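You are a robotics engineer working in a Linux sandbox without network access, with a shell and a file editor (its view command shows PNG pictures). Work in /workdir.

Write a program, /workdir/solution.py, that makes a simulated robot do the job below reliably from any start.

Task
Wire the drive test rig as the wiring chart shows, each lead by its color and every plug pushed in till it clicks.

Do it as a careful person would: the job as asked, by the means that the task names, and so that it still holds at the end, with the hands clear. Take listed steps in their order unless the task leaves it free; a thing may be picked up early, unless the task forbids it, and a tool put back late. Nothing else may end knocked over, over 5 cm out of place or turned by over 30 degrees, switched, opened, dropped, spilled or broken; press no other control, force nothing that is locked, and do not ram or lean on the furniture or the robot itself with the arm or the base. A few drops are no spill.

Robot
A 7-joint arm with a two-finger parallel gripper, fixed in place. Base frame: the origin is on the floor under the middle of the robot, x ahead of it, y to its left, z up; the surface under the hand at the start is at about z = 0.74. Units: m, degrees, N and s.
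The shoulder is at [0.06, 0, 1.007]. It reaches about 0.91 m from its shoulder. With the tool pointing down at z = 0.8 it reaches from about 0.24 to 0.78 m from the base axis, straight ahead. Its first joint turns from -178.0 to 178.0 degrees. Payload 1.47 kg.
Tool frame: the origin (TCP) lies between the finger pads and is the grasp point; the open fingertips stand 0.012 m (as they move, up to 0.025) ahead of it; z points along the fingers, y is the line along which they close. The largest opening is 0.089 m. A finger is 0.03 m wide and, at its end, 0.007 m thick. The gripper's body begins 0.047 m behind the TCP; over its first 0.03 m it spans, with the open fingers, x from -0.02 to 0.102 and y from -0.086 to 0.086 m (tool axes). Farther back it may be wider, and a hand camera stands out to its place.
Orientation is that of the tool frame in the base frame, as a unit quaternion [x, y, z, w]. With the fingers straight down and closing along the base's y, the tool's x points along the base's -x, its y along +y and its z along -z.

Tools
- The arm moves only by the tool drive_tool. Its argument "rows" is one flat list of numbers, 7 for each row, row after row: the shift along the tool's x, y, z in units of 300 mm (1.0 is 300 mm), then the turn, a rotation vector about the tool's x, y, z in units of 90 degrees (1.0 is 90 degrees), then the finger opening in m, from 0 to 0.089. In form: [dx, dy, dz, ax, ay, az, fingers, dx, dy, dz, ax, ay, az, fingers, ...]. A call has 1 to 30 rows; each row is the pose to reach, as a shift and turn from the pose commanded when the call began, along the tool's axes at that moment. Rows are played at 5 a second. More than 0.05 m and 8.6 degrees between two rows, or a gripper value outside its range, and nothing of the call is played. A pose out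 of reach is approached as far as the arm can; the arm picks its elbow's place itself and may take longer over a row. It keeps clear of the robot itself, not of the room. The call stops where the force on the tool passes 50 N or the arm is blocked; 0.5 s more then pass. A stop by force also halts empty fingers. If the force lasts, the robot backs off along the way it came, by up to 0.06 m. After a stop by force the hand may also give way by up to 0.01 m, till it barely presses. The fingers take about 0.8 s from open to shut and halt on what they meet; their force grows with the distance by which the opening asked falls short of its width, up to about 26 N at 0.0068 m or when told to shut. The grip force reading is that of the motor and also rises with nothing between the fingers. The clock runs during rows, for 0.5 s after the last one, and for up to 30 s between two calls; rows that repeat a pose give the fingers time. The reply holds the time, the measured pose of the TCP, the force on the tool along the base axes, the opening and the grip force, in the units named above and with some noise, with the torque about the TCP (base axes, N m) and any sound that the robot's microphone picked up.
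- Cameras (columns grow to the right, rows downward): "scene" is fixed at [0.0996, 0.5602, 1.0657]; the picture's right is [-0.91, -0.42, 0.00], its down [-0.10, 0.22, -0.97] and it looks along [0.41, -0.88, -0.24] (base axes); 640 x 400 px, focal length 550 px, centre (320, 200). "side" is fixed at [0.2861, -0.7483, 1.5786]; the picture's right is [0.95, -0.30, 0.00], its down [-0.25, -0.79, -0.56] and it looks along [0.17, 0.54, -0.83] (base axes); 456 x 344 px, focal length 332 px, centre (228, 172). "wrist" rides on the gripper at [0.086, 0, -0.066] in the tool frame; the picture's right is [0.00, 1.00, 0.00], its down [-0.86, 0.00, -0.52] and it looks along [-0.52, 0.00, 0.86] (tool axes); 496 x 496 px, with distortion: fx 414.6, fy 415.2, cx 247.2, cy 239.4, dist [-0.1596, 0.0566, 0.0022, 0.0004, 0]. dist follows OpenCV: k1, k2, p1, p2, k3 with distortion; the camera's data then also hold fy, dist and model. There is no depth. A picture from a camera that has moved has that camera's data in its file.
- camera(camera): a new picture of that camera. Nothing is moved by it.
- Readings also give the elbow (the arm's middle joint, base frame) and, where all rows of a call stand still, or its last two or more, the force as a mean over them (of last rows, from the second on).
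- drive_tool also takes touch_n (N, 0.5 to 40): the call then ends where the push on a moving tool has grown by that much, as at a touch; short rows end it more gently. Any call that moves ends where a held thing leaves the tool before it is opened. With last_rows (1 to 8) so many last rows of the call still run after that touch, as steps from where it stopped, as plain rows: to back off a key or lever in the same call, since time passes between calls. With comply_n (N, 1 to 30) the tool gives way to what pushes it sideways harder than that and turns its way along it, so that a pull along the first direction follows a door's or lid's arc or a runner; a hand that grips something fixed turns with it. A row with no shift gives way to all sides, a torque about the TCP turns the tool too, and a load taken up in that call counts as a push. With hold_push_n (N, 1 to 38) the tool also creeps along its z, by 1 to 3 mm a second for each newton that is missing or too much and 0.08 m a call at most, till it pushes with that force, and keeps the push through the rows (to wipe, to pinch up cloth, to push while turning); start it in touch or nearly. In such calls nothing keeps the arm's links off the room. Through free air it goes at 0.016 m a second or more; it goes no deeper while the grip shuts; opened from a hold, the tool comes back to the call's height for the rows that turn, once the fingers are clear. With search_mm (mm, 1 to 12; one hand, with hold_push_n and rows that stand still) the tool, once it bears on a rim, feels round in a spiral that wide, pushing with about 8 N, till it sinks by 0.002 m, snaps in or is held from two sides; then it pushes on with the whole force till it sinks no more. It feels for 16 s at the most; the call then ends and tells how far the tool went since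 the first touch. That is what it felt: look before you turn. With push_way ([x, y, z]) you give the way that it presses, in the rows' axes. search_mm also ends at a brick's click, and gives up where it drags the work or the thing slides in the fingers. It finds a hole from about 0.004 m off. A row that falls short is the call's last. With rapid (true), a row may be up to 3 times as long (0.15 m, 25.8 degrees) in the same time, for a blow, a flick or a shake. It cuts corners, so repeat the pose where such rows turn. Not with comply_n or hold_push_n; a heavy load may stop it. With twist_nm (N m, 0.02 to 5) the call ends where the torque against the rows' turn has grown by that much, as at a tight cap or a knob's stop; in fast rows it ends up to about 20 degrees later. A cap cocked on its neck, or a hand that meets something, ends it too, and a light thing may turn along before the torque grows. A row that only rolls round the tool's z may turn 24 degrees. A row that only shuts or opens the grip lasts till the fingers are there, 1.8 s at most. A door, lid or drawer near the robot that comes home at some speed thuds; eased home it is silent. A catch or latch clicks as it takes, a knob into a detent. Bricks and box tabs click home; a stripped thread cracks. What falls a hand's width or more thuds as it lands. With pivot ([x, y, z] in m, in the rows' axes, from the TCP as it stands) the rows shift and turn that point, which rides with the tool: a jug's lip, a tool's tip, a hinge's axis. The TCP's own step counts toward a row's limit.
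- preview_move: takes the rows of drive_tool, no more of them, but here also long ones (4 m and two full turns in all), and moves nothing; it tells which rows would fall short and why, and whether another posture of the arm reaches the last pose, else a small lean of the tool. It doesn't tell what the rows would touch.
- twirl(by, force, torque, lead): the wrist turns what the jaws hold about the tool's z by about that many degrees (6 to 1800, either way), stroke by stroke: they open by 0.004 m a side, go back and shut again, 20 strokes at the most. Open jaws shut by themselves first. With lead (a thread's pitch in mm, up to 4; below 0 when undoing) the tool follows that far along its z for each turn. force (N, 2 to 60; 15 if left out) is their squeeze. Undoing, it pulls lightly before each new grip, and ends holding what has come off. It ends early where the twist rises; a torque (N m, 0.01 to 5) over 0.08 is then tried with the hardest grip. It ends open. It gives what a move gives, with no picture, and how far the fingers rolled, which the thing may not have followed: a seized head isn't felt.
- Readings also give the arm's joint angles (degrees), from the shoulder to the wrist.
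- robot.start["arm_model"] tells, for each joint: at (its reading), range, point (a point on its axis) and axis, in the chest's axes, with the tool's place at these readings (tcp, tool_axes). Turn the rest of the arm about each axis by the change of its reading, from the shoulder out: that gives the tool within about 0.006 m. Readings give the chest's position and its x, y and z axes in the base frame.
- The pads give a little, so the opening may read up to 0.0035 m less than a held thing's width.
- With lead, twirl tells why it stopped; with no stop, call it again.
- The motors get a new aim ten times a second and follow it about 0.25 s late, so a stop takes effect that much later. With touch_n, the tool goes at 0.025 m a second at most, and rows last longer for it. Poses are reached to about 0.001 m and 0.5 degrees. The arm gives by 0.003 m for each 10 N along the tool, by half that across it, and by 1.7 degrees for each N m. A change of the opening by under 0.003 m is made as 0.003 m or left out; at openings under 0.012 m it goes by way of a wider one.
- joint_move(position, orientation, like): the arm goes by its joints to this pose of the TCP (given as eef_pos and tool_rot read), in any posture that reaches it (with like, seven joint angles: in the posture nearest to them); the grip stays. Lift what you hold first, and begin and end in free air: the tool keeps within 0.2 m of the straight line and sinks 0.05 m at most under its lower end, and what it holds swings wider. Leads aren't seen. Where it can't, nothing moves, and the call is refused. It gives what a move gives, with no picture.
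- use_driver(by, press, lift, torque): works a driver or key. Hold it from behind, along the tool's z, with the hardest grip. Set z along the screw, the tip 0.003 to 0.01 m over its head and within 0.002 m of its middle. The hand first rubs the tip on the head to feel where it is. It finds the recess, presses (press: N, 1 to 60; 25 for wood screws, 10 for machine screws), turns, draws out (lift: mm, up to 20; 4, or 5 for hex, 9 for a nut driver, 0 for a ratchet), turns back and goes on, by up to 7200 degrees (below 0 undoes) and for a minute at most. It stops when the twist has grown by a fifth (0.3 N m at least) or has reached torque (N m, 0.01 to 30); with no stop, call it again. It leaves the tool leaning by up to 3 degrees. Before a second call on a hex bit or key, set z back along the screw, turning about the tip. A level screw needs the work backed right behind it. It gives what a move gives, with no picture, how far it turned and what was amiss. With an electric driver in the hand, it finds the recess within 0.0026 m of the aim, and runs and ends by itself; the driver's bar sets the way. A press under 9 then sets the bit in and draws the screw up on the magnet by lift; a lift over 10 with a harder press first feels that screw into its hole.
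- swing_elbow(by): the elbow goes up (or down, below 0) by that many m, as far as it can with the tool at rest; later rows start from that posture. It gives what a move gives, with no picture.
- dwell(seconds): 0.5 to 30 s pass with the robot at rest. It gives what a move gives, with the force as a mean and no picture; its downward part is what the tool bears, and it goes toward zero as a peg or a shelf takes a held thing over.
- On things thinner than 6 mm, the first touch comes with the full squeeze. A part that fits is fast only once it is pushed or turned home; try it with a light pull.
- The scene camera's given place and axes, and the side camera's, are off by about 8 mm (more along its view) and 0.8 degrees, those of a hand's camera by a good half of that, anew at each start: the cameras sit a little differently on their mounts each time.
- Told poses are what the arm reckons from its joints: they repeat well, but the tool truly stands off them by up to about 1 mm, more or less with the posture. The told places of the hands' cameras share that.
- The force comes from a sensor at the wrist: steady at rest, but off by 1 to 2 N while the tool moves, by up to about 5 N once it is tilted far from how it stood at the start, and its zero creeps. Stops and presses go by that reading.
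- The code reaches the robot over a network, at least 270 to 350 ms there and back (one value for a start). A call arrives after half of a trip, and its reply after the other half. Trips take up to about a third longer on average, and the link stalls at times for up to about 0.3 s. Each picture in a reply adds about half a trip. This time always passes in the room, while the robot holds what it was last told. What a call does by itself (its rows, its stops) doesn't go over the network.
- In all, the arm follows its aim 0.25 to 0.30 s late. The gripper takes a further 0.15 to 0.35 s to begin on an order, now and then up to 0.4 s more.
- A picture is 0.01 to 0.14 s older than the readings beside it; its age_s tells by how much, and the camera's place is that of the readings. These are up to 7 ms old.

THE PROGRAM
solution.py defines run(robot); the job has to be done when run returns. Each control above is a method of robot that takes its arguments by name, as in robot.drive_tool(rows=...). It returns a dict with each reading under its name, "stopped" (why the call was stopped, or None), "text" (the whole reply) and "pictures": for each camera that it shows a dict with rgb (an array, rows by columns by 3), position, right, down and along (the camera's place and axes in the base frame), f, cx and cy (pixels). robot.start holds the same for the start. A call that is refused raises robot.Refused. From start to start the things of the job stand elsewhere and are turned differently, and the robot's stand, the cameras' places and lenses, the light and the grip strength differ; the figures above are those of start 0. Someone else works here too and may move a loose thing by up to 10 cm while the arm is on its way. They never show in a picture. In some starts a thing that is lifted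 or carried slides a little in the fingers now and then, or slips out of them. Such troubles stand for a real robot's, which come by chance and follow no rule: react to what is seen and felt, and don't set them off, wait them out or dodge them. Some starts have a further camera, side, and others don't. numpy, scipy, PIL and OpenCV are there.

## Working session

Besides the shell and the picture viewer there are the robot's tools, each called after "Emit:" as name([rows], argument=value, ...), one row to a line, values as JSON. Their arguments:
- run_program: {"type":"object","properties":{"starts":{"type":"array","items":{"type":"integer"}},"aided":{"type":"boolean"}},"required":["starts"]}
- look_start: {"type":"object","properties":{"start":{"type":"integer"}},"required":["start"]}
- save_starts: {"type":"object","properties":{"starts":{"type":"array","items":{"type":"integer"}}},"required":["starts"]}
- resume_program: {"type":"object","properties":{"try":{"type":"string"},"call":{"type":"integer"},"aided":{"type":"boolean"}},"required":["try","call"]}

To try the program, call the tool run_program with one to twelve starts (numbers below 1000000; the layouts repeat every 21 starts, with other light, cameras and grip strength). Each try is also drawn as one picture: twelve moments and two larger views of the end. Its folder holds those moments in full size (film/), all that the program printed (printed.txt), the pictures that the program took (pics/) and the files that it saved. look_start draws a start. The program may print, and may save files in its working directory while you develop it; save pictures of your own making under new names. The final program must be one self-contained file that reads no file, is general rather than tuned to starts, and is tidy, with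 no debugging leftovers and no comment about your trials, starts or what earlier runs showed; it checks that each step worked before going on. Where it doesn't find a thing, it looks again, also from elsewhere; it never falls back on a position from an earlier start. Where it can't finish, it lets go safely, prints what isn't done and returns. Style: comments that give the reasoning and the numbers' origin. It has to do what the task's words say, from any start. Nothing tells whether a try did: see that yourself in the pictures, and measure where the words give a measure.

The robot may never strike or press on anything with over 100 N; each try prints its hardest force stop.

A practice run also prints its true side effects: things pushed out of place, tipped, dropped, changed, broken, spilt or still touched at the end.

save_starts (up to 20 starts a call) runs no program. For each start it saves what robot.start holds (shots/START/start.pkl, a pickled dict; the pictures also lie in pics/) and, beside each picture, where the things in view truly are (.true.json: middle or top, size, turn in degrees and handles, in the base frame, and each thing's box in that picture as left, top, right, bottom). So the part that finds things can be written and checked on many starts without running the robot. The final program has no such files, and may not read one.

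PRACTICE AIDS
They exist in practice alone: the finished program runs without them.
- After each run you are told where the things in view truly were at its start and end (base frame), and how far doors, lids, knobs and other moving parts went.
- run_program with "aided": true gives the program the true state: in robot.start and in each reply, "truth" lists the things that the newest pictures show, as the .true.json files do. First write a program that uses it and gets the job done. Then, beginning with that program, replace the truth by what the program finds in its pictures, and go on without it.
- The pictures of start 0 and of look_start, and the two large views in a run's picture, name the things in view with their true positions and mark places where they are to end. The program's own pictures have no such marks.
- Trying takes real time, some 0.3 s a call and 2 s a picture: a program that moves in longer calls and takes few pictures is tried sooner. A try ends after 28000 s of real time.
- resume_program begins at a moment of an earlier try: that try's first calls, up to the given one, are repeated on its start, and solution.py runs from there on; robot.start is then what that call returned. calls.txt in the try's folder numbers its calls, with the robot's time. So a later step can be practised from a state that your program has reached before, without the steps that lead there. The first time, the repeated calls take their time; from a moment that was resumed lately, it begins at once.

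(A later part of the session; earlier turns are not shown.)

```bash
cd /workdir && wc -l src/*.py && cat src/1_head.py && cat src/5_arm.py
```

```text
  136 src/1_head.py
   59 src/2_view.py
  129 src/3_rig.py
  239 src/4_plugs.py
  212 src/5_arm.py
  330 src/6_leads.py
  444 src/7_job.py
   55 src/dev_tail.py
   21 src/exp.py
 1625 total
"""Wire the drive test rig as its wiring chart shows.

The hand camera finds the rig, is calibrated on the sockets, and then finds each plug by its
colour and shape.  A plug is taken from above by its sides, with the camera over its cable,
carried to its socket and pushed in until the latch is heard.  Each step is checked by picture,
opening, force or sound, and a step that failed is tried again from a fresh look.

Lengths are in m and angles in degrees.  The rig frame has its origin on the bench, under the
mouth of the battery's socket; x points into the sockets, y to the left and z up.
"""
from contextlib import suppress
from dataclasses import dataclass, replace
from itertools import combinations, permutations, product

import cv2
import numpy as np
from numpy.lib.stride_tricks import sliding_window_view
from scipy.optimize import least_squares
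from scipy.spatial.transform import Rotation

MM = 0.001

# ---------------------------------------------------------------------------------------------
# The rig and its leads.  Sizes were measured in calibrated pictures of the hand camera.
# ---------------------------------------------------------------------------------------------

BENCH_Z = 0.74          # given with the task; the calibration refines it
SOCKET_Z = 42.5 * MM    # all sockets lie in one row on the modules' common front
MODULE_TOP = 78 * MM

# Modules: hue (None where black or grey), then from, to and depth in mm along the row.
MODULES = [(None, -34, 35, 100), (0, 50, 174, 70), (None, 189, 313, 80), (272, 328, 377, 50),
           (178, 392, 556, 80), (46, 571, 627, 60), (120, 643, 699, 60)]

# Sockets: mm to the right of the battery's.
SOCKETS = {"BATTERY OUT": 0, "POWER HUB IN": 72, "POWER HUB 1": 112, "POWER HUB 2": 152,
           "CONTROLLER PWR": 211, "CONTROLLER DATA": 251, "CONTROLLER SENS": 291,
           "GYRO OUT": 352.5, "MOTOR DRIVER PWR": 414, "MOTOR DRIVER DATA": 454,
           "MOTOR DRIVER A": 494, "MOTOR DRIVER B": 534, "MOTOR A IN": 599, "MOTOR B IN": 671}

# The wiring chart, row by row.
CHART = {"red": ("BATTERY OUT", "POWER HUB IN"),
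         "black": ("POWER HUB 1", "CONTROLLER PWR"),
         "orange": ("POWER HUB 2", "MOTOR DRIVER PWR"),
         "white": ("CONTROLLER SENS", "GYRO OUT"),
         "blue": ("CONTROLLER DATA", "MOTOR DRIVER DATA"),
         "yellow": ("MOTOR DRIVER A", "MOTOR A IN"),
         "green": ("MOTOR DRIVER B", "MOTOR B IN")}
COLOUR_OF = {socket: colour for colour, ends in CHART.items() for socket in ends}


@dataclass(frozen=True)
class Kind:
    """A kind of connector, in mm: the plug's nose and the bright rim round its socket."""
    nose: tuple             # length, width, height
    rim: tuple              # width, height
    round: bool = False
    metal: bool = True      # else the nose has the lead's colour


BARREL = Kind((10, 5.5, 5.5), (7.15, 7.15), round=True)
MOTOR = Kind((9, 10.7, 6.7), (12.3, 8.3), metal=False)
KINDS = {"red": Kind((9, 14, 8.3), (15.5, 9.9), metal=False), "black": BARREL, "orange": BARREL,
         "white": Kind((9, 12, 4.5), (13.7, 6.2)), "blue": Kind((13, 12, 8), (13.55, 9.7)),
         "yellow": MOTOR, "green": MOTOR}

# Every plug has the same body, with a conical cable boot behind it.
BODY = np.array([26, 17, 13]) * MM
BOOT = 10 * MM
CABLE = 4 * MM


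class Trouble(Exception):
    """A step did not work; the message says which."""


def socket_mouth(name):
    return np.array([0, -SOCKETS[name] * MM, SOCKET_Z])


def turn(yaw=0.0, pitch=0.0, roll=0.0):
    """Rotation matrix of a thing whose x heads along yaw and is raised by pitch."""
    return Rotation.from_euler("ZYX", [yaw, -pitch, roll], degrees=True).as_matrix()


def hand_axes(yaw=0.0, pitch=0.0):
    """The tool's axes: fingers down and leaning forward by pitch, the camera behind them."""
    return turn(yaw, pitch) @ np.diag([-1.0, 1.0, -1.0])


def wrapped(angle):
    return (angle + 180) % 360 - 180


def ramp(value, zero, one):
    return np.clip((value - zero) / (one - zero), 0, 1)


@dataclass(frozen=True)
class Pose:
    """A place and its axes (the columns of a matrix)."""
    at: np.ndarray
    axes: np.ndarray

    def __call__(self, points):
        return np.asarray(points) @ self.axes.T + self.at

    def __matmul__(self, other):
        return Pose(self(other.at), self.axes @ other.axes)

    @property
    def inverse(self):
        return Pose(-self.at @ self.axes, self.axes.T)

    @property
    def yaw(self):
        """Heading, taken from the level y axis, which tool and plug have alike."""
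        return np.degrees(np.arctan2(-self.axes[0, 1], self.axes[1, 1]))

    def shifted(self, x=0.0, y=0.0, z=0.0):
        """Moved along the axes of the frame that it is given in."""
        return Pose(self.at + [x, y, z], self.axes)

    def step_to(self, other):
        """Shift and rotation vector, in this pose's own axes, that lead to the other."""
        step = self.inverse @ other
        return np.r_[step.at, Rotation.from_matrix(step.axes).as_rotvec(degrees=True)]

    def stepped(self, step):
        return self @ Pose(np.asarray(step[:3]),
                           Rotation.from_rotvec(step[3:], degrees=True).as_matrix())


IDENTITY = Pose(np.zeros(3), np.eye(3))


# ---------------------------------------------------------------------------------------------
# The arm
# ---------------------------------------------------------------------------------------------

OPEN = 0.089


class Kinematics:
    """The arm's model, to tell beforehand what it reaches and in which posture.

    With the camera behind the fingers the last joint stands near +-180 degrees, across the
    gap in its range.  So the wrist has two windings (+1 and -1, that joint's sign).  One
    serves the bench's right and one its left; between them the elbow has to swing out.
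    """

    def __init__(self, start):
        model = start["arm_model"]
        chest = Pose(np.array(start["chest position"]), np.array(start["chest axes"]).T)
        self.readings = np.array(model["at"], float)
        self.points = chest(model["point"])
        self.axes = np.array(model["axis"]) @ chest.axes.T
        self.tool = chest @ Pose(np.array(model["tcp"]), np.array(model["tool_axes"]).T)
        self.shoulder = self.points[1]
        self.limits = np.array(model["range"], float) + [4, -4]
        self.limits[3, 0] = 45      # the elbow is straight at 23 degrees: 12 mm of reach spare

    def forward(self, joints):
        """The tool's pose, and each joint's point and axis."""
        chain, points, axes = IDENTITY, [], []
        for point, axis, angle in zip(self.points, self.axes, np.radians(joints - self.readings)):
            points.append(chain(point))
            axes.append(chain.axes @ axis)
            rotation = cv2.Rodrigues(axis * angle)[0]
            chain = chain @ Pose(point - rotation @ point, rotation)
        return chain @ self.tool, np.array(points), np.array(axes)

    def azimuth(self, point):
        return np.degrees(np.arctan2(point[1] - self.shoulder[1], point[0] - self.shoulder[0]))

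    def posture(self, pose, winding):
        """Joint angles for a pose and the elbow's swing out of the upright, inf if none."""
        limits = self.limits.copy()
        limits[6, 0 if winding > 0 else 1] = 0
        ease = 0.004 * np.eye(7)[[2, 4]]        # a slight liking for unrolled arm links

        def residuals(joints):
            tool = self.forward(joints)[0]
            twist = Rotation.from_matrix(tool.axes @ pose.axes.T).as_rotvec(degrees=True)
            return np.r_[(tool.at - pose.at) / MM, 3 * twist, ease @ joints]

        def jacobian(joints):
            tool, points, axes = self.forward(joints)
            return np.vstack([np.radians(np.cross(axes, tool.at - points).T) / MM,
                              3 * axes.T, ease])

        azimuth = self.azimuth(pose.at)
        roll = 180 * winding + wrapped(azimuth - pose.yaw)
        seed = np.clip([azimuth, 15, 20 * winding, 110, 0, 55, roll], *(limits + [1, -1]).T)
        fit = least_squares(residuals, seed, jacobian, bounds=limits.T, max_nfev=60, xtol=1e-4)
        if np.abs(fit.fun[:6]).max() > 1:
            return fit.x, np.inf
        points = self.forward(fit.x)[1] - self.shoulder
        level, bent = np.cross(points[4], [0, 0, 1]), np.cross(points[4], points[3])
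        cosine = level @ bent / np.linalg.norm(level) / np.linalg.norm(bent)
        return fit.x, np.degrees(np.arccos(np.clip(cosine, -1, 1)))


class Arm:
    """Moves the tool through poses given in `frame` and takes the hand camera's pictures."""

    def __init__(self, robot):
        self.robot = robot
        self.kinematics = Kinematics(robot.start)
        self.frame = IDENTITY
        self.mount_error = np.zeros(6)
        self.reply = robot.start
        self.pops = []                      # where the tool was as a plug was heard to unlatch
        self.opening = min(OPEN, self.reply["finger_gap"])
        self._aim = self._measured()        # the commanded pose, in the base frame

    def _measured(self):
        return Pose(np.array(self.reply["eef_pos"], float),
                    Rotation.from_quat(self.reply["tool_rot"]).as_matrix())

    @property
    def pose(self):
        return self.frame.inverse @ self._measured()

    @property
    def aim(self):
        return self.frame.inverse @ self._aim

    @property
    def gap(self):
        return self.reply["finger_gap"]

    @property
    def force(self):
        return np.array(self.reply.get("mean force", self.reply["ft_force"])) @ self.frame.axes

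    @property
    def winding(self):
        return 1 if self.reply["joint angles"][6] > 0 else -1

    def bearing(self, point):
        """The heading from the shoulder to a point."""
        return self.kinematics.azimuth(self.frame(point)) - self.frame.yaw

    @property
    def at_ease(self):
        """Move by move the elbow drifts aside, where the arm is less true and meets its limits."""
        return abs(self.reply["joint angles"][2]) < 75

    def heard(self, word):
        return word in str(self.reply.get("heard"))

    def _keep(self, reply):
        self.reply = reply
        if self.heard("pop"):
            self.pops.append(self.pose.at)

    def picture(self):
        return self.robot.camera(camera="wrist")["pictures"]["wrist"]

    def view(self):
        return View(self.picture(), self.frame, self.mount_error)

    def sight(self):
        return Sight(self.view(), self.pose, self.gap)

    def _path(self, stops, step, angle):
        """Poses in the base frame from the aim through the stops, clear of the arm's foot."""
        shoulder, poses = self.kinematics.shoulder, [self._aim]
        for stop in stops:
            start, end = poses[-1], self.frame @ stop
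            shift = start.step_to(end)
            count = int(max(1, np.ceil(np.linalg.norm(shift[:3]) / step),
                            np.ceil(np.linalg.norm(shift[3:]) / angle)))
            nearest = min(0.3, *(np.linalg.norm((pose.at - shoulder)[:2]) for pose in (start, end)))
            for share in np.arange(1, count + 1) / count:
                pose = start.stepped(shift * share)
                outward = (pose.at - shoulder)[:2]
                poses.append(pose.shifted(*outward * max(0, nearest / np.linalg.norm(outward) - 1)))
        return poses[1:]

    def _rows(self, poses):
        units = np.array([0.3] * 3 + [90.0] * 3)
        return [float(number) for pose in poses
                for number in (*self._aim.step_to(pose) / units, self.opening)]

    def move(self, *stops, step=0.035, opening=None, rest=0, **options):
        """Go straight from stop to stop, by `step` a row, and stay `rest` rows at the last.

        Returns whether the tool got there, rather than being stopped or falling short.
        """
        if opening is not None:
            self.opening = opening
        poses = self._path(stops, step, angle=7)
        poses += poses[-1:] * rest
        for first in range(0, len(poses), 30):
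            part = poses[first:first + 30]
            self._keep(self.robot.drive_tool(rows=self._rows(part), **options))
            if self.reply["stopped"] or "out of reach" in self.reply["text"]:
                self._aim = self._measured()
                return False
            self._aim = part[-1]
        return True

    def go(self, *stops, **options):
        """A move through free air, which has to get there."""
        if not self.move(*stops, **options):
            raise Trouble(f"the hand did not get there ({self.reply['stopped'] or 'out of reach'})")
        # Rows count from the commanded pose, which is never told.  The measured one scatters
        # round it by 0.3 mm, so a share of a small difference keeps the two in step.
        lag = self._aim.step_to(self._measured())
        self._aim = self._aim.stepped(lag * (1 if np.linalg.norm(lag[:3]) > 1.2 * MM else 0.3))

    def grip(self, opening):
        """Set the opening; such a row lasts until the fingers are there."""
        self.move(self.aim, opening=opening)

    def feel(self, search_mm):
        """Feel for a hole along the frame's x; a harder push would tilt the yielding hand."""
        self._keep(self.robot.drive_tool(
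            rows=self._rows([self._aim] * 10), hold_push_n=10, search_mm=search_mm,
            push_way=self.aim.axes[0].tolist()))
        self._aim = self._measured()

    def swing_for(self, poses, winding):
        """The widest swing of the elbow that these poses need, inf if one is out of reach."""
        widest = 0.0
        for pose in poses:
            widest = max(widest, self.kinematics.posture(self.frame @ pose, winding)[1])
            if widest == np.inf:
                break
        return widest

    def can_follow(self, stops):
        """Whether the arm, from its present posture, would get through these stops."""
        rows = self._rows(self._path(stops, step=0.15, angle=45))
        return "would fall short" not in self.robot.preview_move(rows=rows)["text"]

    def rewind(self, pose, joints):
        """Go to a pose by the joints, in the posture nearest to these, if the arm can."""
        target = self.frame @ pose
        with suppress(self.robot.Refused):      # then nothing has moved
            self._keep(self.robot.joint_move(
                position=target.at.tolist(), like=joints.tolist(),
                orientation=Rotation.from_matrix(target.axes).as_quat().tolist()))
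            self._aim = self._measured()
```

```bash
cd /workdir && cat src/7_job.py
```

```text
# ---------------------------------------------------------------------------------------------
# The job
# ---------------------------------------------------------------------------------------------

CARRY_Z = 0.085         # TCP height at which fingertips and a held plug pass over seated plugs
TRAVEL_Z = 0.12         # and at which they pass over the modules
EASY = 1.2              # hindrance up to which a plug is taken without thought of a tug
TRIES = 12              # steps spent on one lead before it is given up

# The hand's poses for the calibration, about a point on the row of sockets: mm, yaw and lean.
CLOSE_UPS = [((-30, 100, 120), 0, 20), ((-35, 20, 115), 25, 15), ((-25, 0, 115), 0, 0),
             ((-35, -20, 115), -25, 15), ((-60, 0, 110), 0, 35), ((-30, -100, 120), 0, 20)]


class NoRoom(Trouble):
    """A plug cannot be taken where it lies."""


def raised(pose, z=CARRY_Z):
    return pose.shifted(z=max(0.0, z - pose.at[2]))


def grip_of(tool, plug):
    """Where a plug sits in the tool's frame once the fingers have shut and squared it."""
    ahead = turn(tool.yaw)[:, 0]
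    at = tool.at + ahead * ((plug.at - tool.at) @ ahead)
    return tool.inverse @ Pose(np.r_[at[:2], plug.at[2]], turn(tool.yaw))


class Job:
    def __init__(self, robot):
        self.robot = robot
        self.arm = Arm(robot)
        self.close_ups = []         # pictures of the sockets, and of plugs in the fingers' middle,
        self.centred = []           # for the calibration
        self.latched = set()        # sockets whose latch was heard to take
        self.plugs = []             # seated and loose, as last seen
        self.sights = []            # what they were seen in
        self.held = None            # the plug in the fingers and its pose in the tool's frame
        self.tackled = []           # where plugs lay when they were gone for,
        self.grabbed = []           # and where the fingers have gone down
        self.tries = dict.fromkeys(CHART, 0)

    # -- Getting about --------------------------------------------------------------------------

    def rewind(self, winding, near, aside=0):
        """Take up a fresh posture of a winding, high over the bench and back from the rig.

        With the upper arm upright, the first and third joints are in line and a posture may
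        come out twisted by half a turn.  So the hand leans back until the arm leans forward.
        """
        arm = self.arm
        at = np.array([-0.13, np.clip(near[1], -0.62, -0.05), 0.2])
        for lean in (0, -10, -20, -30, -40):
            pose = Pose(at, hand_axes(arm.bearing(at) + aside * winding, lean))
            joints = arm.kinematics.posture(arm.frame @ pose, winding)[0]
            if joints[1] > 20:
                break
        arm.move(raised(arm.aim, 0.17))
        arm.rewind(pose, joints)

    def travel(self, *stops, **options):
        """Take the empty hand through stops, from a fresh posture if this one would not do."""
        if not self.arm.can_follow(stops):
            self.rewind(self.arm.winding, stops[-1].at, aside=20)
        self.arm.go(*stops, **options)

    def prepare(self, route):
        """Put the arm into a posture that follows a route; returns whether there is one."""
        arm = self.arm
        swings = {winding: arm.swing_for(route[::-1], winding) for winding in (1, -1)}
        note("swings", swings, arm.winding, arm.at_ease)
        if swings[arm.winding] < 40 and arm.at_ease and arm.can_follow(route):
            return True
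        winding = min(swings, key=swings.get)
        for aside in (0, 25) if swings[winding] < 70 else ():
            self.rewind(winding, route[0].at, aside)
            if arm.can_follow(route):
                return True
        return False

    # -- Looking --------------------------------------------------------------------------------

    def overlook(self, point, height, slant):
        """A pose from which the hand camera sees a point from that height, `slant` off the tool.

        The hand heads for the rig as far as the wrist's present winding lets it with ease,
        and leans as far as it must to reach.
        """
        arm = self.arm
        yaw = arm.winding * max(0.0, arm.winding * arm.bearing(point) + 15)
        # The camera sits 86 mm behind and 66 mm above the TCP.
        offset = [86 * MM - height * np.tan(np.radians(slant)), 0, height - 66 * MM]
        for lean in (-10, 0, 10, 20, 30):
            pose = Pose(point + turn(yaw, lean) @ offset, hand_axes(yaw, lean))
            if arm.swing_for([pose], arm.winding) < np.inf:
                break
        return pose

    def survey(self, between=False):
        """Pictures that cover the bench before the rig, each with the tool's pose.

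        For a second look the hand goes between its usual places, and sees from farther back.
        """
        arm, shots = self.arm, []
        alongs = [0.06, -0.11, -0.33, -0.55, -0.72] if between else [0.0, -0.22, -0.44, -0.66]
        x, height, slant = (-0.1, 0.3, 35) if between else (-0.16, 0.36, 27)
        for y in alongs if arm.pose.at[1] > -0.33 else alongs[::-1]:
            try:
                self.travel(raised(arm.aim, TRAVEL_Z),
                            self.overlook(np.array([x, y, 0]), height, slant), opening=OPEN)
            except Trouble as trouble:
                note("SURVEY", trouble)     # wherever the hand stopped, the picture is true
            shots.append((arm.picture(), arm.frame @ arm.pose))
        return shots

    def look_round(self):
        """Pictures to the left, ahead and to the right of where the hand stands."""
        arm, pictures = self.arm, []
        at = raised(arm.aim, BENCH_Z + 0.25).at
        for yaw in (35, 0, -35):
            arm.move(Pose(at, hand_axes(yaw, 10)))
            pictures.append(arm.picture())
        return pictures

    def find_rig(self):
        """Place the rig from afar, then from above, and then by its sockets from close by."""
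        arm = self.arm
        rig = locate_rig(self.robot.start["pictures"].values()) or locate_rig(self.look_round())
        for attempt in range(3) if rig else ():
            arm.frame = rig
            rig = locate_rig([picture for picture, _ in self.survey(between=attempt == 1)])
            if not rig:
                rig = arm.frame
                continue
            arm.frame = rig
            # The station lies 18 degrees to the side that the wrist's winding serves.
            shoulder = rig.inverse(arm.kinematics.shoulder)
            station = np.array([0, np.clip(shoulder[1] + 0.32 * arm.winding * shoulder[0],
                                           -0.53, -0.13), 0])
            self.rewind(arm.winding, station, aside=20)
            self.close_ups = []
            for at, yaw, lean in CLOSE_UPS:
                self.travel(Pose(station + np.array(at) * MM, hand_axes(yaw, lean)), rest=1)
                self.close_ups.append(arm.picture())
            arm.frame, arm.mount_error, agreeing = calibrate(
                self.close_ups, rig, np.zeros(6), [20 * MM, 8 * MM, 3 * MM])
            note("calibrated", arm.frame, arm.mount_error, agreeing)
            if agreeing.sum() >= 14:        # of the 22 to 26 sockets that the six pictures show
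                return
            note("RECAL")
        raise Trouble("the rig was not found")

    def seen_plugs(self, colour):
        """The distinct loose plugs of a colour in the sights, the best matched first."""
        plugs = []
        for plug in sorted((plug for sight in self.sights for plug in find_plugs(sight, colour)),
                           key=lambda plug: -plug.match):
            if plug.match > 0.55 and all(np.linalg.norm(plug.pose.at - other.pose.at) > 14 * MM
                                         for other in plugs):
                plugs.append(plug)
        return plugs

    def take_stock(self):
        """Survey the bench: which sockets hold their plugs, and where the other plugs lie."""
        arm, self.sights = self.arm, []
        for between in (False, True):
            self.sights += [Sight(View(picture, arm.frame, arm.mount_error),
                                  arm.frame.inverse @ tool, OPEN)
                            for picture, tool in self.survey(between)]
            note("evidence", {s: float(in_socket(self.sights, s)) for s in self.latched})
            for socket in [name for name in self.latched if in_socket(self.sights, name) < 0.4]:
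                colour = COLOUR_OF[socket]
                note("DOUBT", socket, in_socket(self.sights, socket))
                if arm.pops or len(self.seen_plugs(colour)) > len(self.free_sockets(colour)):
                    note("OUT", socket, arm.pops)
                    self.latched.remove(socket)
                    del arm.pops[-1:]
            loose = [plug for colour in CHART if self.free_sockets(colour)
                     for plug in self.seen_plugs(colour)[:len(self.free_sockets(colour))]]
            if len(loose) + len(self.latched) == len(SOCKETS):
                break
            note("MISSING", between, [c for c in CHART if len(self.free_sockets(c)) > sum(p.colour == c for p in loose)])
        seated = [Plug(COLOUR_OF[name], seated_at(name), socket=name) for name in self.latched]
        self.plugs = [replace(plug, cable=trace(self.sights, plug)) for plug in seated + loose]
        note("stock", self.plugs, len(self.sights), arm.frame, arm.mount_error)

    # -- Deciding -------------------------------------------------------------------------------

    def free_sockets(self, colour):
        return [socket for socket in CHART[colour] if socket not in self.latched]

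    def loose(self, colour):
        return [plug for plug in self.plugs if plug.colour == colour and not plug.socket]

    def around(self, plug):
        return [other for other in self.plugs if other is not plug]

    def pair(self, colour):
        """Which plug of a lead goes next, and into which socket.

        The left one goes left, so that the lead does not cross itself.  That one goes first
        which is free, whose way is short, whose cable will not hang over the other and which
        has not been gone for in vain.
        """
        plugs, sockets = self.loose(colour), self.free_sockets(colour)
        if len(plugs) < 2:
            return plugs[0], min(sockets, key=lambda name: abs(socket_mouth(name)
                                                               - plugs[0].pose.at)[1])
        left = sum(plug.pose.axes[:, 1] for plug in plugs)
        plugs.sort(key=lambda plug: -plug.pose.at @ left)
        costs = [min(hindrance(plug, self.plugs), 2 * EASY)
                 + min(hindrance(mate, [strand(socket, plug.cable[-1])]), 2 * EASY)
                 + 4 * np.linalg.norm((socket_mouth(socket) - plug.pose.at)[:2])
                 + sum(np.linalg.norm(at - plug.pose.at) < 8 * MM for at in self.tackled)
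                 for plug, mate, socket in zip(plugs, plugs[::-1], sockets)]
        note("pair", np.array(costs))
        return plugs[np.argmin(costs)], sockets[np.argmin(costs)]

    def next_step(self):
        """Do the next thing that is to be done; returns whether there was any."""
        if self.arm.pops:
            self.press_home(self.arm.pops.pop())
            return True
        order = [colour for colour in plan_order(self.plugs, self.sights)
                 if self.tries[colour] < TRIES]
        if not order:
            return False
        note("order", order)
        begun = [colour for colour in order if len(self.free_sockets(colour)) == 1]
        plug, socket = self.pair((begun + order)[0])
        self.tries[plug.colour] += 1
        self.tackled.append(plug.pose.at)
        note("connect", socket, plug)
        try:
            self.take(plug, seated_at(socket))
        except NoRoom:
            self.tug(plug, socket)
        else:
            self.plug_in(socket)
        return True

    # -- Handling a plug ------------------------------------------------------------------------

    def untried(self, grabs):
        """The grabs by their cost, which rises with each earlier one like it."""
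        costs = [grab.cost + sum((abs(grab.tool.step_to(tool)) < [5 * MM] * 3 + [7] * 3).all()
                                 for tool in self.grabbed) for grab in grabs]
        return [replace(grabs[i], cost=costs[i]) for i in np.argsort(costs)]

    def reach(self, grab):
        """Bring the fingers down to where they shut, the last of the way by touch."""
        arm, stops = self.arm, grab.stops
        self.grabbed.append(grab.tool)
        near = stops[0].at[2] + (0.04 if grab.cost > 0.15 else 0.015)
        arm.go(backed(stops[0], CARRY_Z), backed(stops[0], near), opening=grab.opening)
        if (not arm.move(*stops[-3 if grab.slide.any() else -1:], step=4 * MM, touch_n=3)
                and np.linalg.norm(arm.pose.at - grab.tool.at) > 4 * MM):
            raise Trouble("something lay in the fingers' way")

    def take(self, plug, goal):
        """Have a close look at a plug and take it, in a posture that brings it to a goal."""
        arm, others = self.arm, self.around(plug)
        # Once tugs have not helped, a tighter place is tried, too.
        limit = min(BLOCKED, EASY + 0.3 * max(0, self.tries[plug.colour] - 3))
        for grab in self.untried(plug_grabs(plug, others)):
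            end = goal @ grip_of(grab.tool, plug.pose).inverse
            if grab.cost <= limit and self.prepare([
                    backed(grab.tool, TRAVEL_Z), grab.tool, backed(grab.tool, CARRY_Z),
                    raised(end.shifted(x=-0.04)), end.shifted(x=0.005)]):
                break
        else:
            raise NoRoom("there was no room for the fingers")
        arm.go(backed(grab.tool, TRAVEL_Z), backed(grab.tool, CARRY_Z), opening=AJAR)
        sight = arm.sight()
        seen = match_plug(sight, plug.colour, plug.pose.at, plug.pose.yaw + np.arange(-30, 31, 10))
        if seen.match < 0.45:
            note("GONE", seen)
            raise Trouble("the plug was no longer where it had been seen")
        seen, fit = fit_plug([sight], seen, [2 * MM, 2 * MM, 1 * MM, 2, 3, 6])
        planned = grab.cost
        grab = plug_grabs(seen, others, [grab.hold])[0]
        note("take", seen, fit, plug.pose.step_to(seen.pose), grab.hold, planned, grab.cost, grab.slide / MM)
        if grab.cost > min(BLOCKED, limit + 1):
            raise NoRoom("there was no room for the fingers")
        self.reach(grab)
        tool = arm.pose
        arm.grip(0.0)
        if not -1.5 * MM < arm.gap - BODY[1] < 0.6 * MM:
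            raise Trouble(f"the fingers shut to {arm.gap / MM:.1f} mm, not on the plug's sides")
        self.held = plug, grip_of(tool, seen.pose)

    def tug(self, plug, socket):
        """Pinch a plug's cable and drag the plug to where it can be taken."""
        arm = self.arm
        for grab in self.untried(tug_grabs(plug, self.plugs, socket)):
            if self.prepare([backed(grab.tool, TRAVEL_Z), grab.tool, grab.tool.shifted(*grab.drag)]):
                break
        else:
            raise Trouble("there was no room to pinch the cable")
        note("TUG", plug, grab.tool, grab.cost, grab.slide / MM, grab.drag / MM)
        arm.go(backed(grab.tool, TRAVEL_Z), opening=NIP)
        self.reach(grab)
        arm.grip(0.0)
        lifted = arm.aim.shifted(z=2 * MM)
        # A seated plug bears twice the pull at which this stops.
        ok = arm.move(lifted, lifted.shifted(*grab.drag), step=6 * MM, touch_n=3)
        note("tugged", ok, arm.gap)
        self.release(NIP)

    def carry(self, goal):
        """Bring the held plug to a pose, over everything else and minding the cable's pull."""
        arm = self.arm
        tool = goal @ self.held[1].inverse
        if not arm.move(backed(arm.aim, CARRY_Z), raised(tool), tool, step=0.01, touch_n=5):
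            raise Trouble("the plug slipped out" if arm.gap < 10 * MM else "the way was blocked")

    def lay_down(self, spot):
        arm = self.arm
        self.carry(spot.shifted(z=0.012))
        arm.move(arm.aim.shifted(z=-0.012), step=4 * MM, touch_n=2)
        self.release()

    def release(self, opening=AJAR):
        """Open, and draw the fingers out the way they came, a little away from the rig."""
        arm = self.arm
        arm.grip(opening)
        self.held = None
        arm.move(backed(arm.aim, CARRY_Z).shifted(x=-3 * MM), step=0.015)

    def recalibrate(self):
        """Refine the calibration by a picture of the held plug before the sockets."""
        arm, (plug, grip) = self.arm, self.held
        sight = arm.sight()
        seen, fit = fit_plug([sight], Plug(plug.colour, arm.pose @ grip),
                             [3 * MM, 1 * MM, 3 * MM, 0, 6, 0], held=True)
        note("held", seen, fit, grip.step_to(arm.pose.inverse @ seen.pose), arm.pose, grip)
        middle = (arm.frame @ arm.pose)(arm.pose.inverse(seen.pose.at) * [1, 0, 1])
        self.centred.append((sight.view.picture, middle, sight.view.project(seen.pose.at)[0]))
        self.close_ups.append(sight.view.picture)
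        arm.frame, arm.mount_error, _ = calibrate(self.close_ups, arm.frame, arm.mount_error,
                                                  [5 * MM], self.centred)

    def press(self, line, idle, rim):
        """Push the held plug along a line through a tool pose, stage by stage.

        On the way in, friction lets the tool advance 0.35 mm for each newton, up to the latch's
        13 to 20 N.  So a nose that is still at `rim` under 12 N has missed the hole.
        Returns whether the latch took, and the tool's x at the first touch unless it was given.
        """
        arm = self.arm
        for depth in np.arange(arm.aim.at[0] - line.at[0], 20 * MM, 2.5 * MM):
            took = arm.heard("snap") or arm.heard("click")
            push, x = (idle - arm.force)[0], arm.pose.at[0]
            note("push", round(depth / MM, 1), (line.at - arm.pose.at) / MM, idle - arm.force, arm.reply.get("heard"))
            if took:    # ease off, or the hand would spring against the rig as it opens
                arm.move(arm.aim.shifted(x=-push * 0.35 * MM), step=1.5 * MM)
                return True, rim
            if rim is None and push > 3:
                rim = x
            if push > 30 or push > 12 and x < rim + 1.2 * MM:
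                break
            arm.move(line.shifted(x=depth + 2.5 * MM), step=1.5 * MM, rest=2)
        return False, rim

    def plug_in(self, socket):
        """Push the held plug into a socket until its latch is heard; feel for it if need be."""
        arm, (plug, grip) = self.arm, self.held
        nose = KINDS[plug.colour].nose[0] * MM
        self.carry(seated_at(socket).shifted(x=-nose - 25 * MM))
        arm.go(arm.aim, rest=1)
        self.recalibrate()
        line = seated_at(socket) @ grip.inverse
        before = line.shifted(x=-nose - 5 * MM)
        arm.go(before, step=0.01, rest=2)
        idle, rim = arm.force, None
        for search_mm in (0, 4, 7):
            found = np.zeros(3)
            if search_mm:
                arm.go(before, step=3 * MM, rest=1)
                arm.feel(search_mm)
                found = (arm.pose @ grip)([BODY[0] / 2 + nose / 2, 0, 0]) - socket_mouth(socket)
                note("FELT", socket, search_mm, found / MM, arm.pose)
            took, rim = self.press(line.shifted(0, *found[1:]), idle, rim)
            if took:
                self.latched.add(socket)
                self.release()
                return
            note("BLOCKED", socket, search_mm, ((arm.pose @ grip).at - seated_at(socket).at) / MM, arm.gap, (idle - arm.force)[0])
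            arm.move(arm.aim.shifted(x=min(0.0, before.at[0] - arm.aim.at[0])), step=3 * MM)
        raise Trouble("the plug did not go in")

    def press_home(self, point):
        """Press the seated plugs, the nearest to a point first, until one latches anew."""
        arm = self.arm
        for socket in sorted(self.latched, key=lambda name: abs(socket_mouth(name) - point)[1]):
            for lean in (0, 10, 20, 30):
                # It may stand out by its nose's length, so the pads keep well back.
                tool = fingers_at(seated_at(socket), 3 * MM, lean, SOCKET_Z - 5 * MM)
                if self.prepare([backed(tool, TRAVEL_Z), tool]):
                    break
            else:
                continue
            arm.go(backed(tool, TRAVEL_Z), opening=AJAR)
            self.reach(Grab(tool, AJAR, np.zeros(3), cost=1))
            arm.move(arm.aim, rest=2)
            idle = arm.force
            arm.grip(0.0)
            took, _ = self.press(tool, idle, rim=-np.inf)
            note("PRESS", socket, took, arm.gap, (arm.pose.at - tool.at) / MM)
            self.release()
            if took:
                return

    def let_go(self):
        """Lay down whatever is in the fingers, and lift the hand clear."""
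        arm = self.arm
        if self.held and arm.gap > 10 * MM:
            plug, grip = self.held
            try:
                self.lay_down(free_spot(replace(plug, pose=arm.pose @ grip), self.around(plug)))
                return
            except Trouble:     # then straight down, clear of the seated plugs
                back = arm.aim.shifted(x=min(0.0, -0.07 - arm.aim.at[0]))
                arm.move(back, back.shifted(z=BODY[2] / 2 - (back @ grip).at[2]), step=5 * MM,
                         touch_n=3)
        self.release(AJAR if arm.gap > 10 * MM else NIP)

    def do(self):
        self.find_rig()
        for _ in range(70):     # 14 plugs, and room for setbacks
            try:
                self.take_stock()
                if not self.next_step():
                    break
            except Trouble as trouble:
                note("TROUBLE", trouble)
                self.let_go()


def run(robot):
    job = Job(robot)
    job.do()
    print("not seated:", set(SOCKETS) - job.latched)
```

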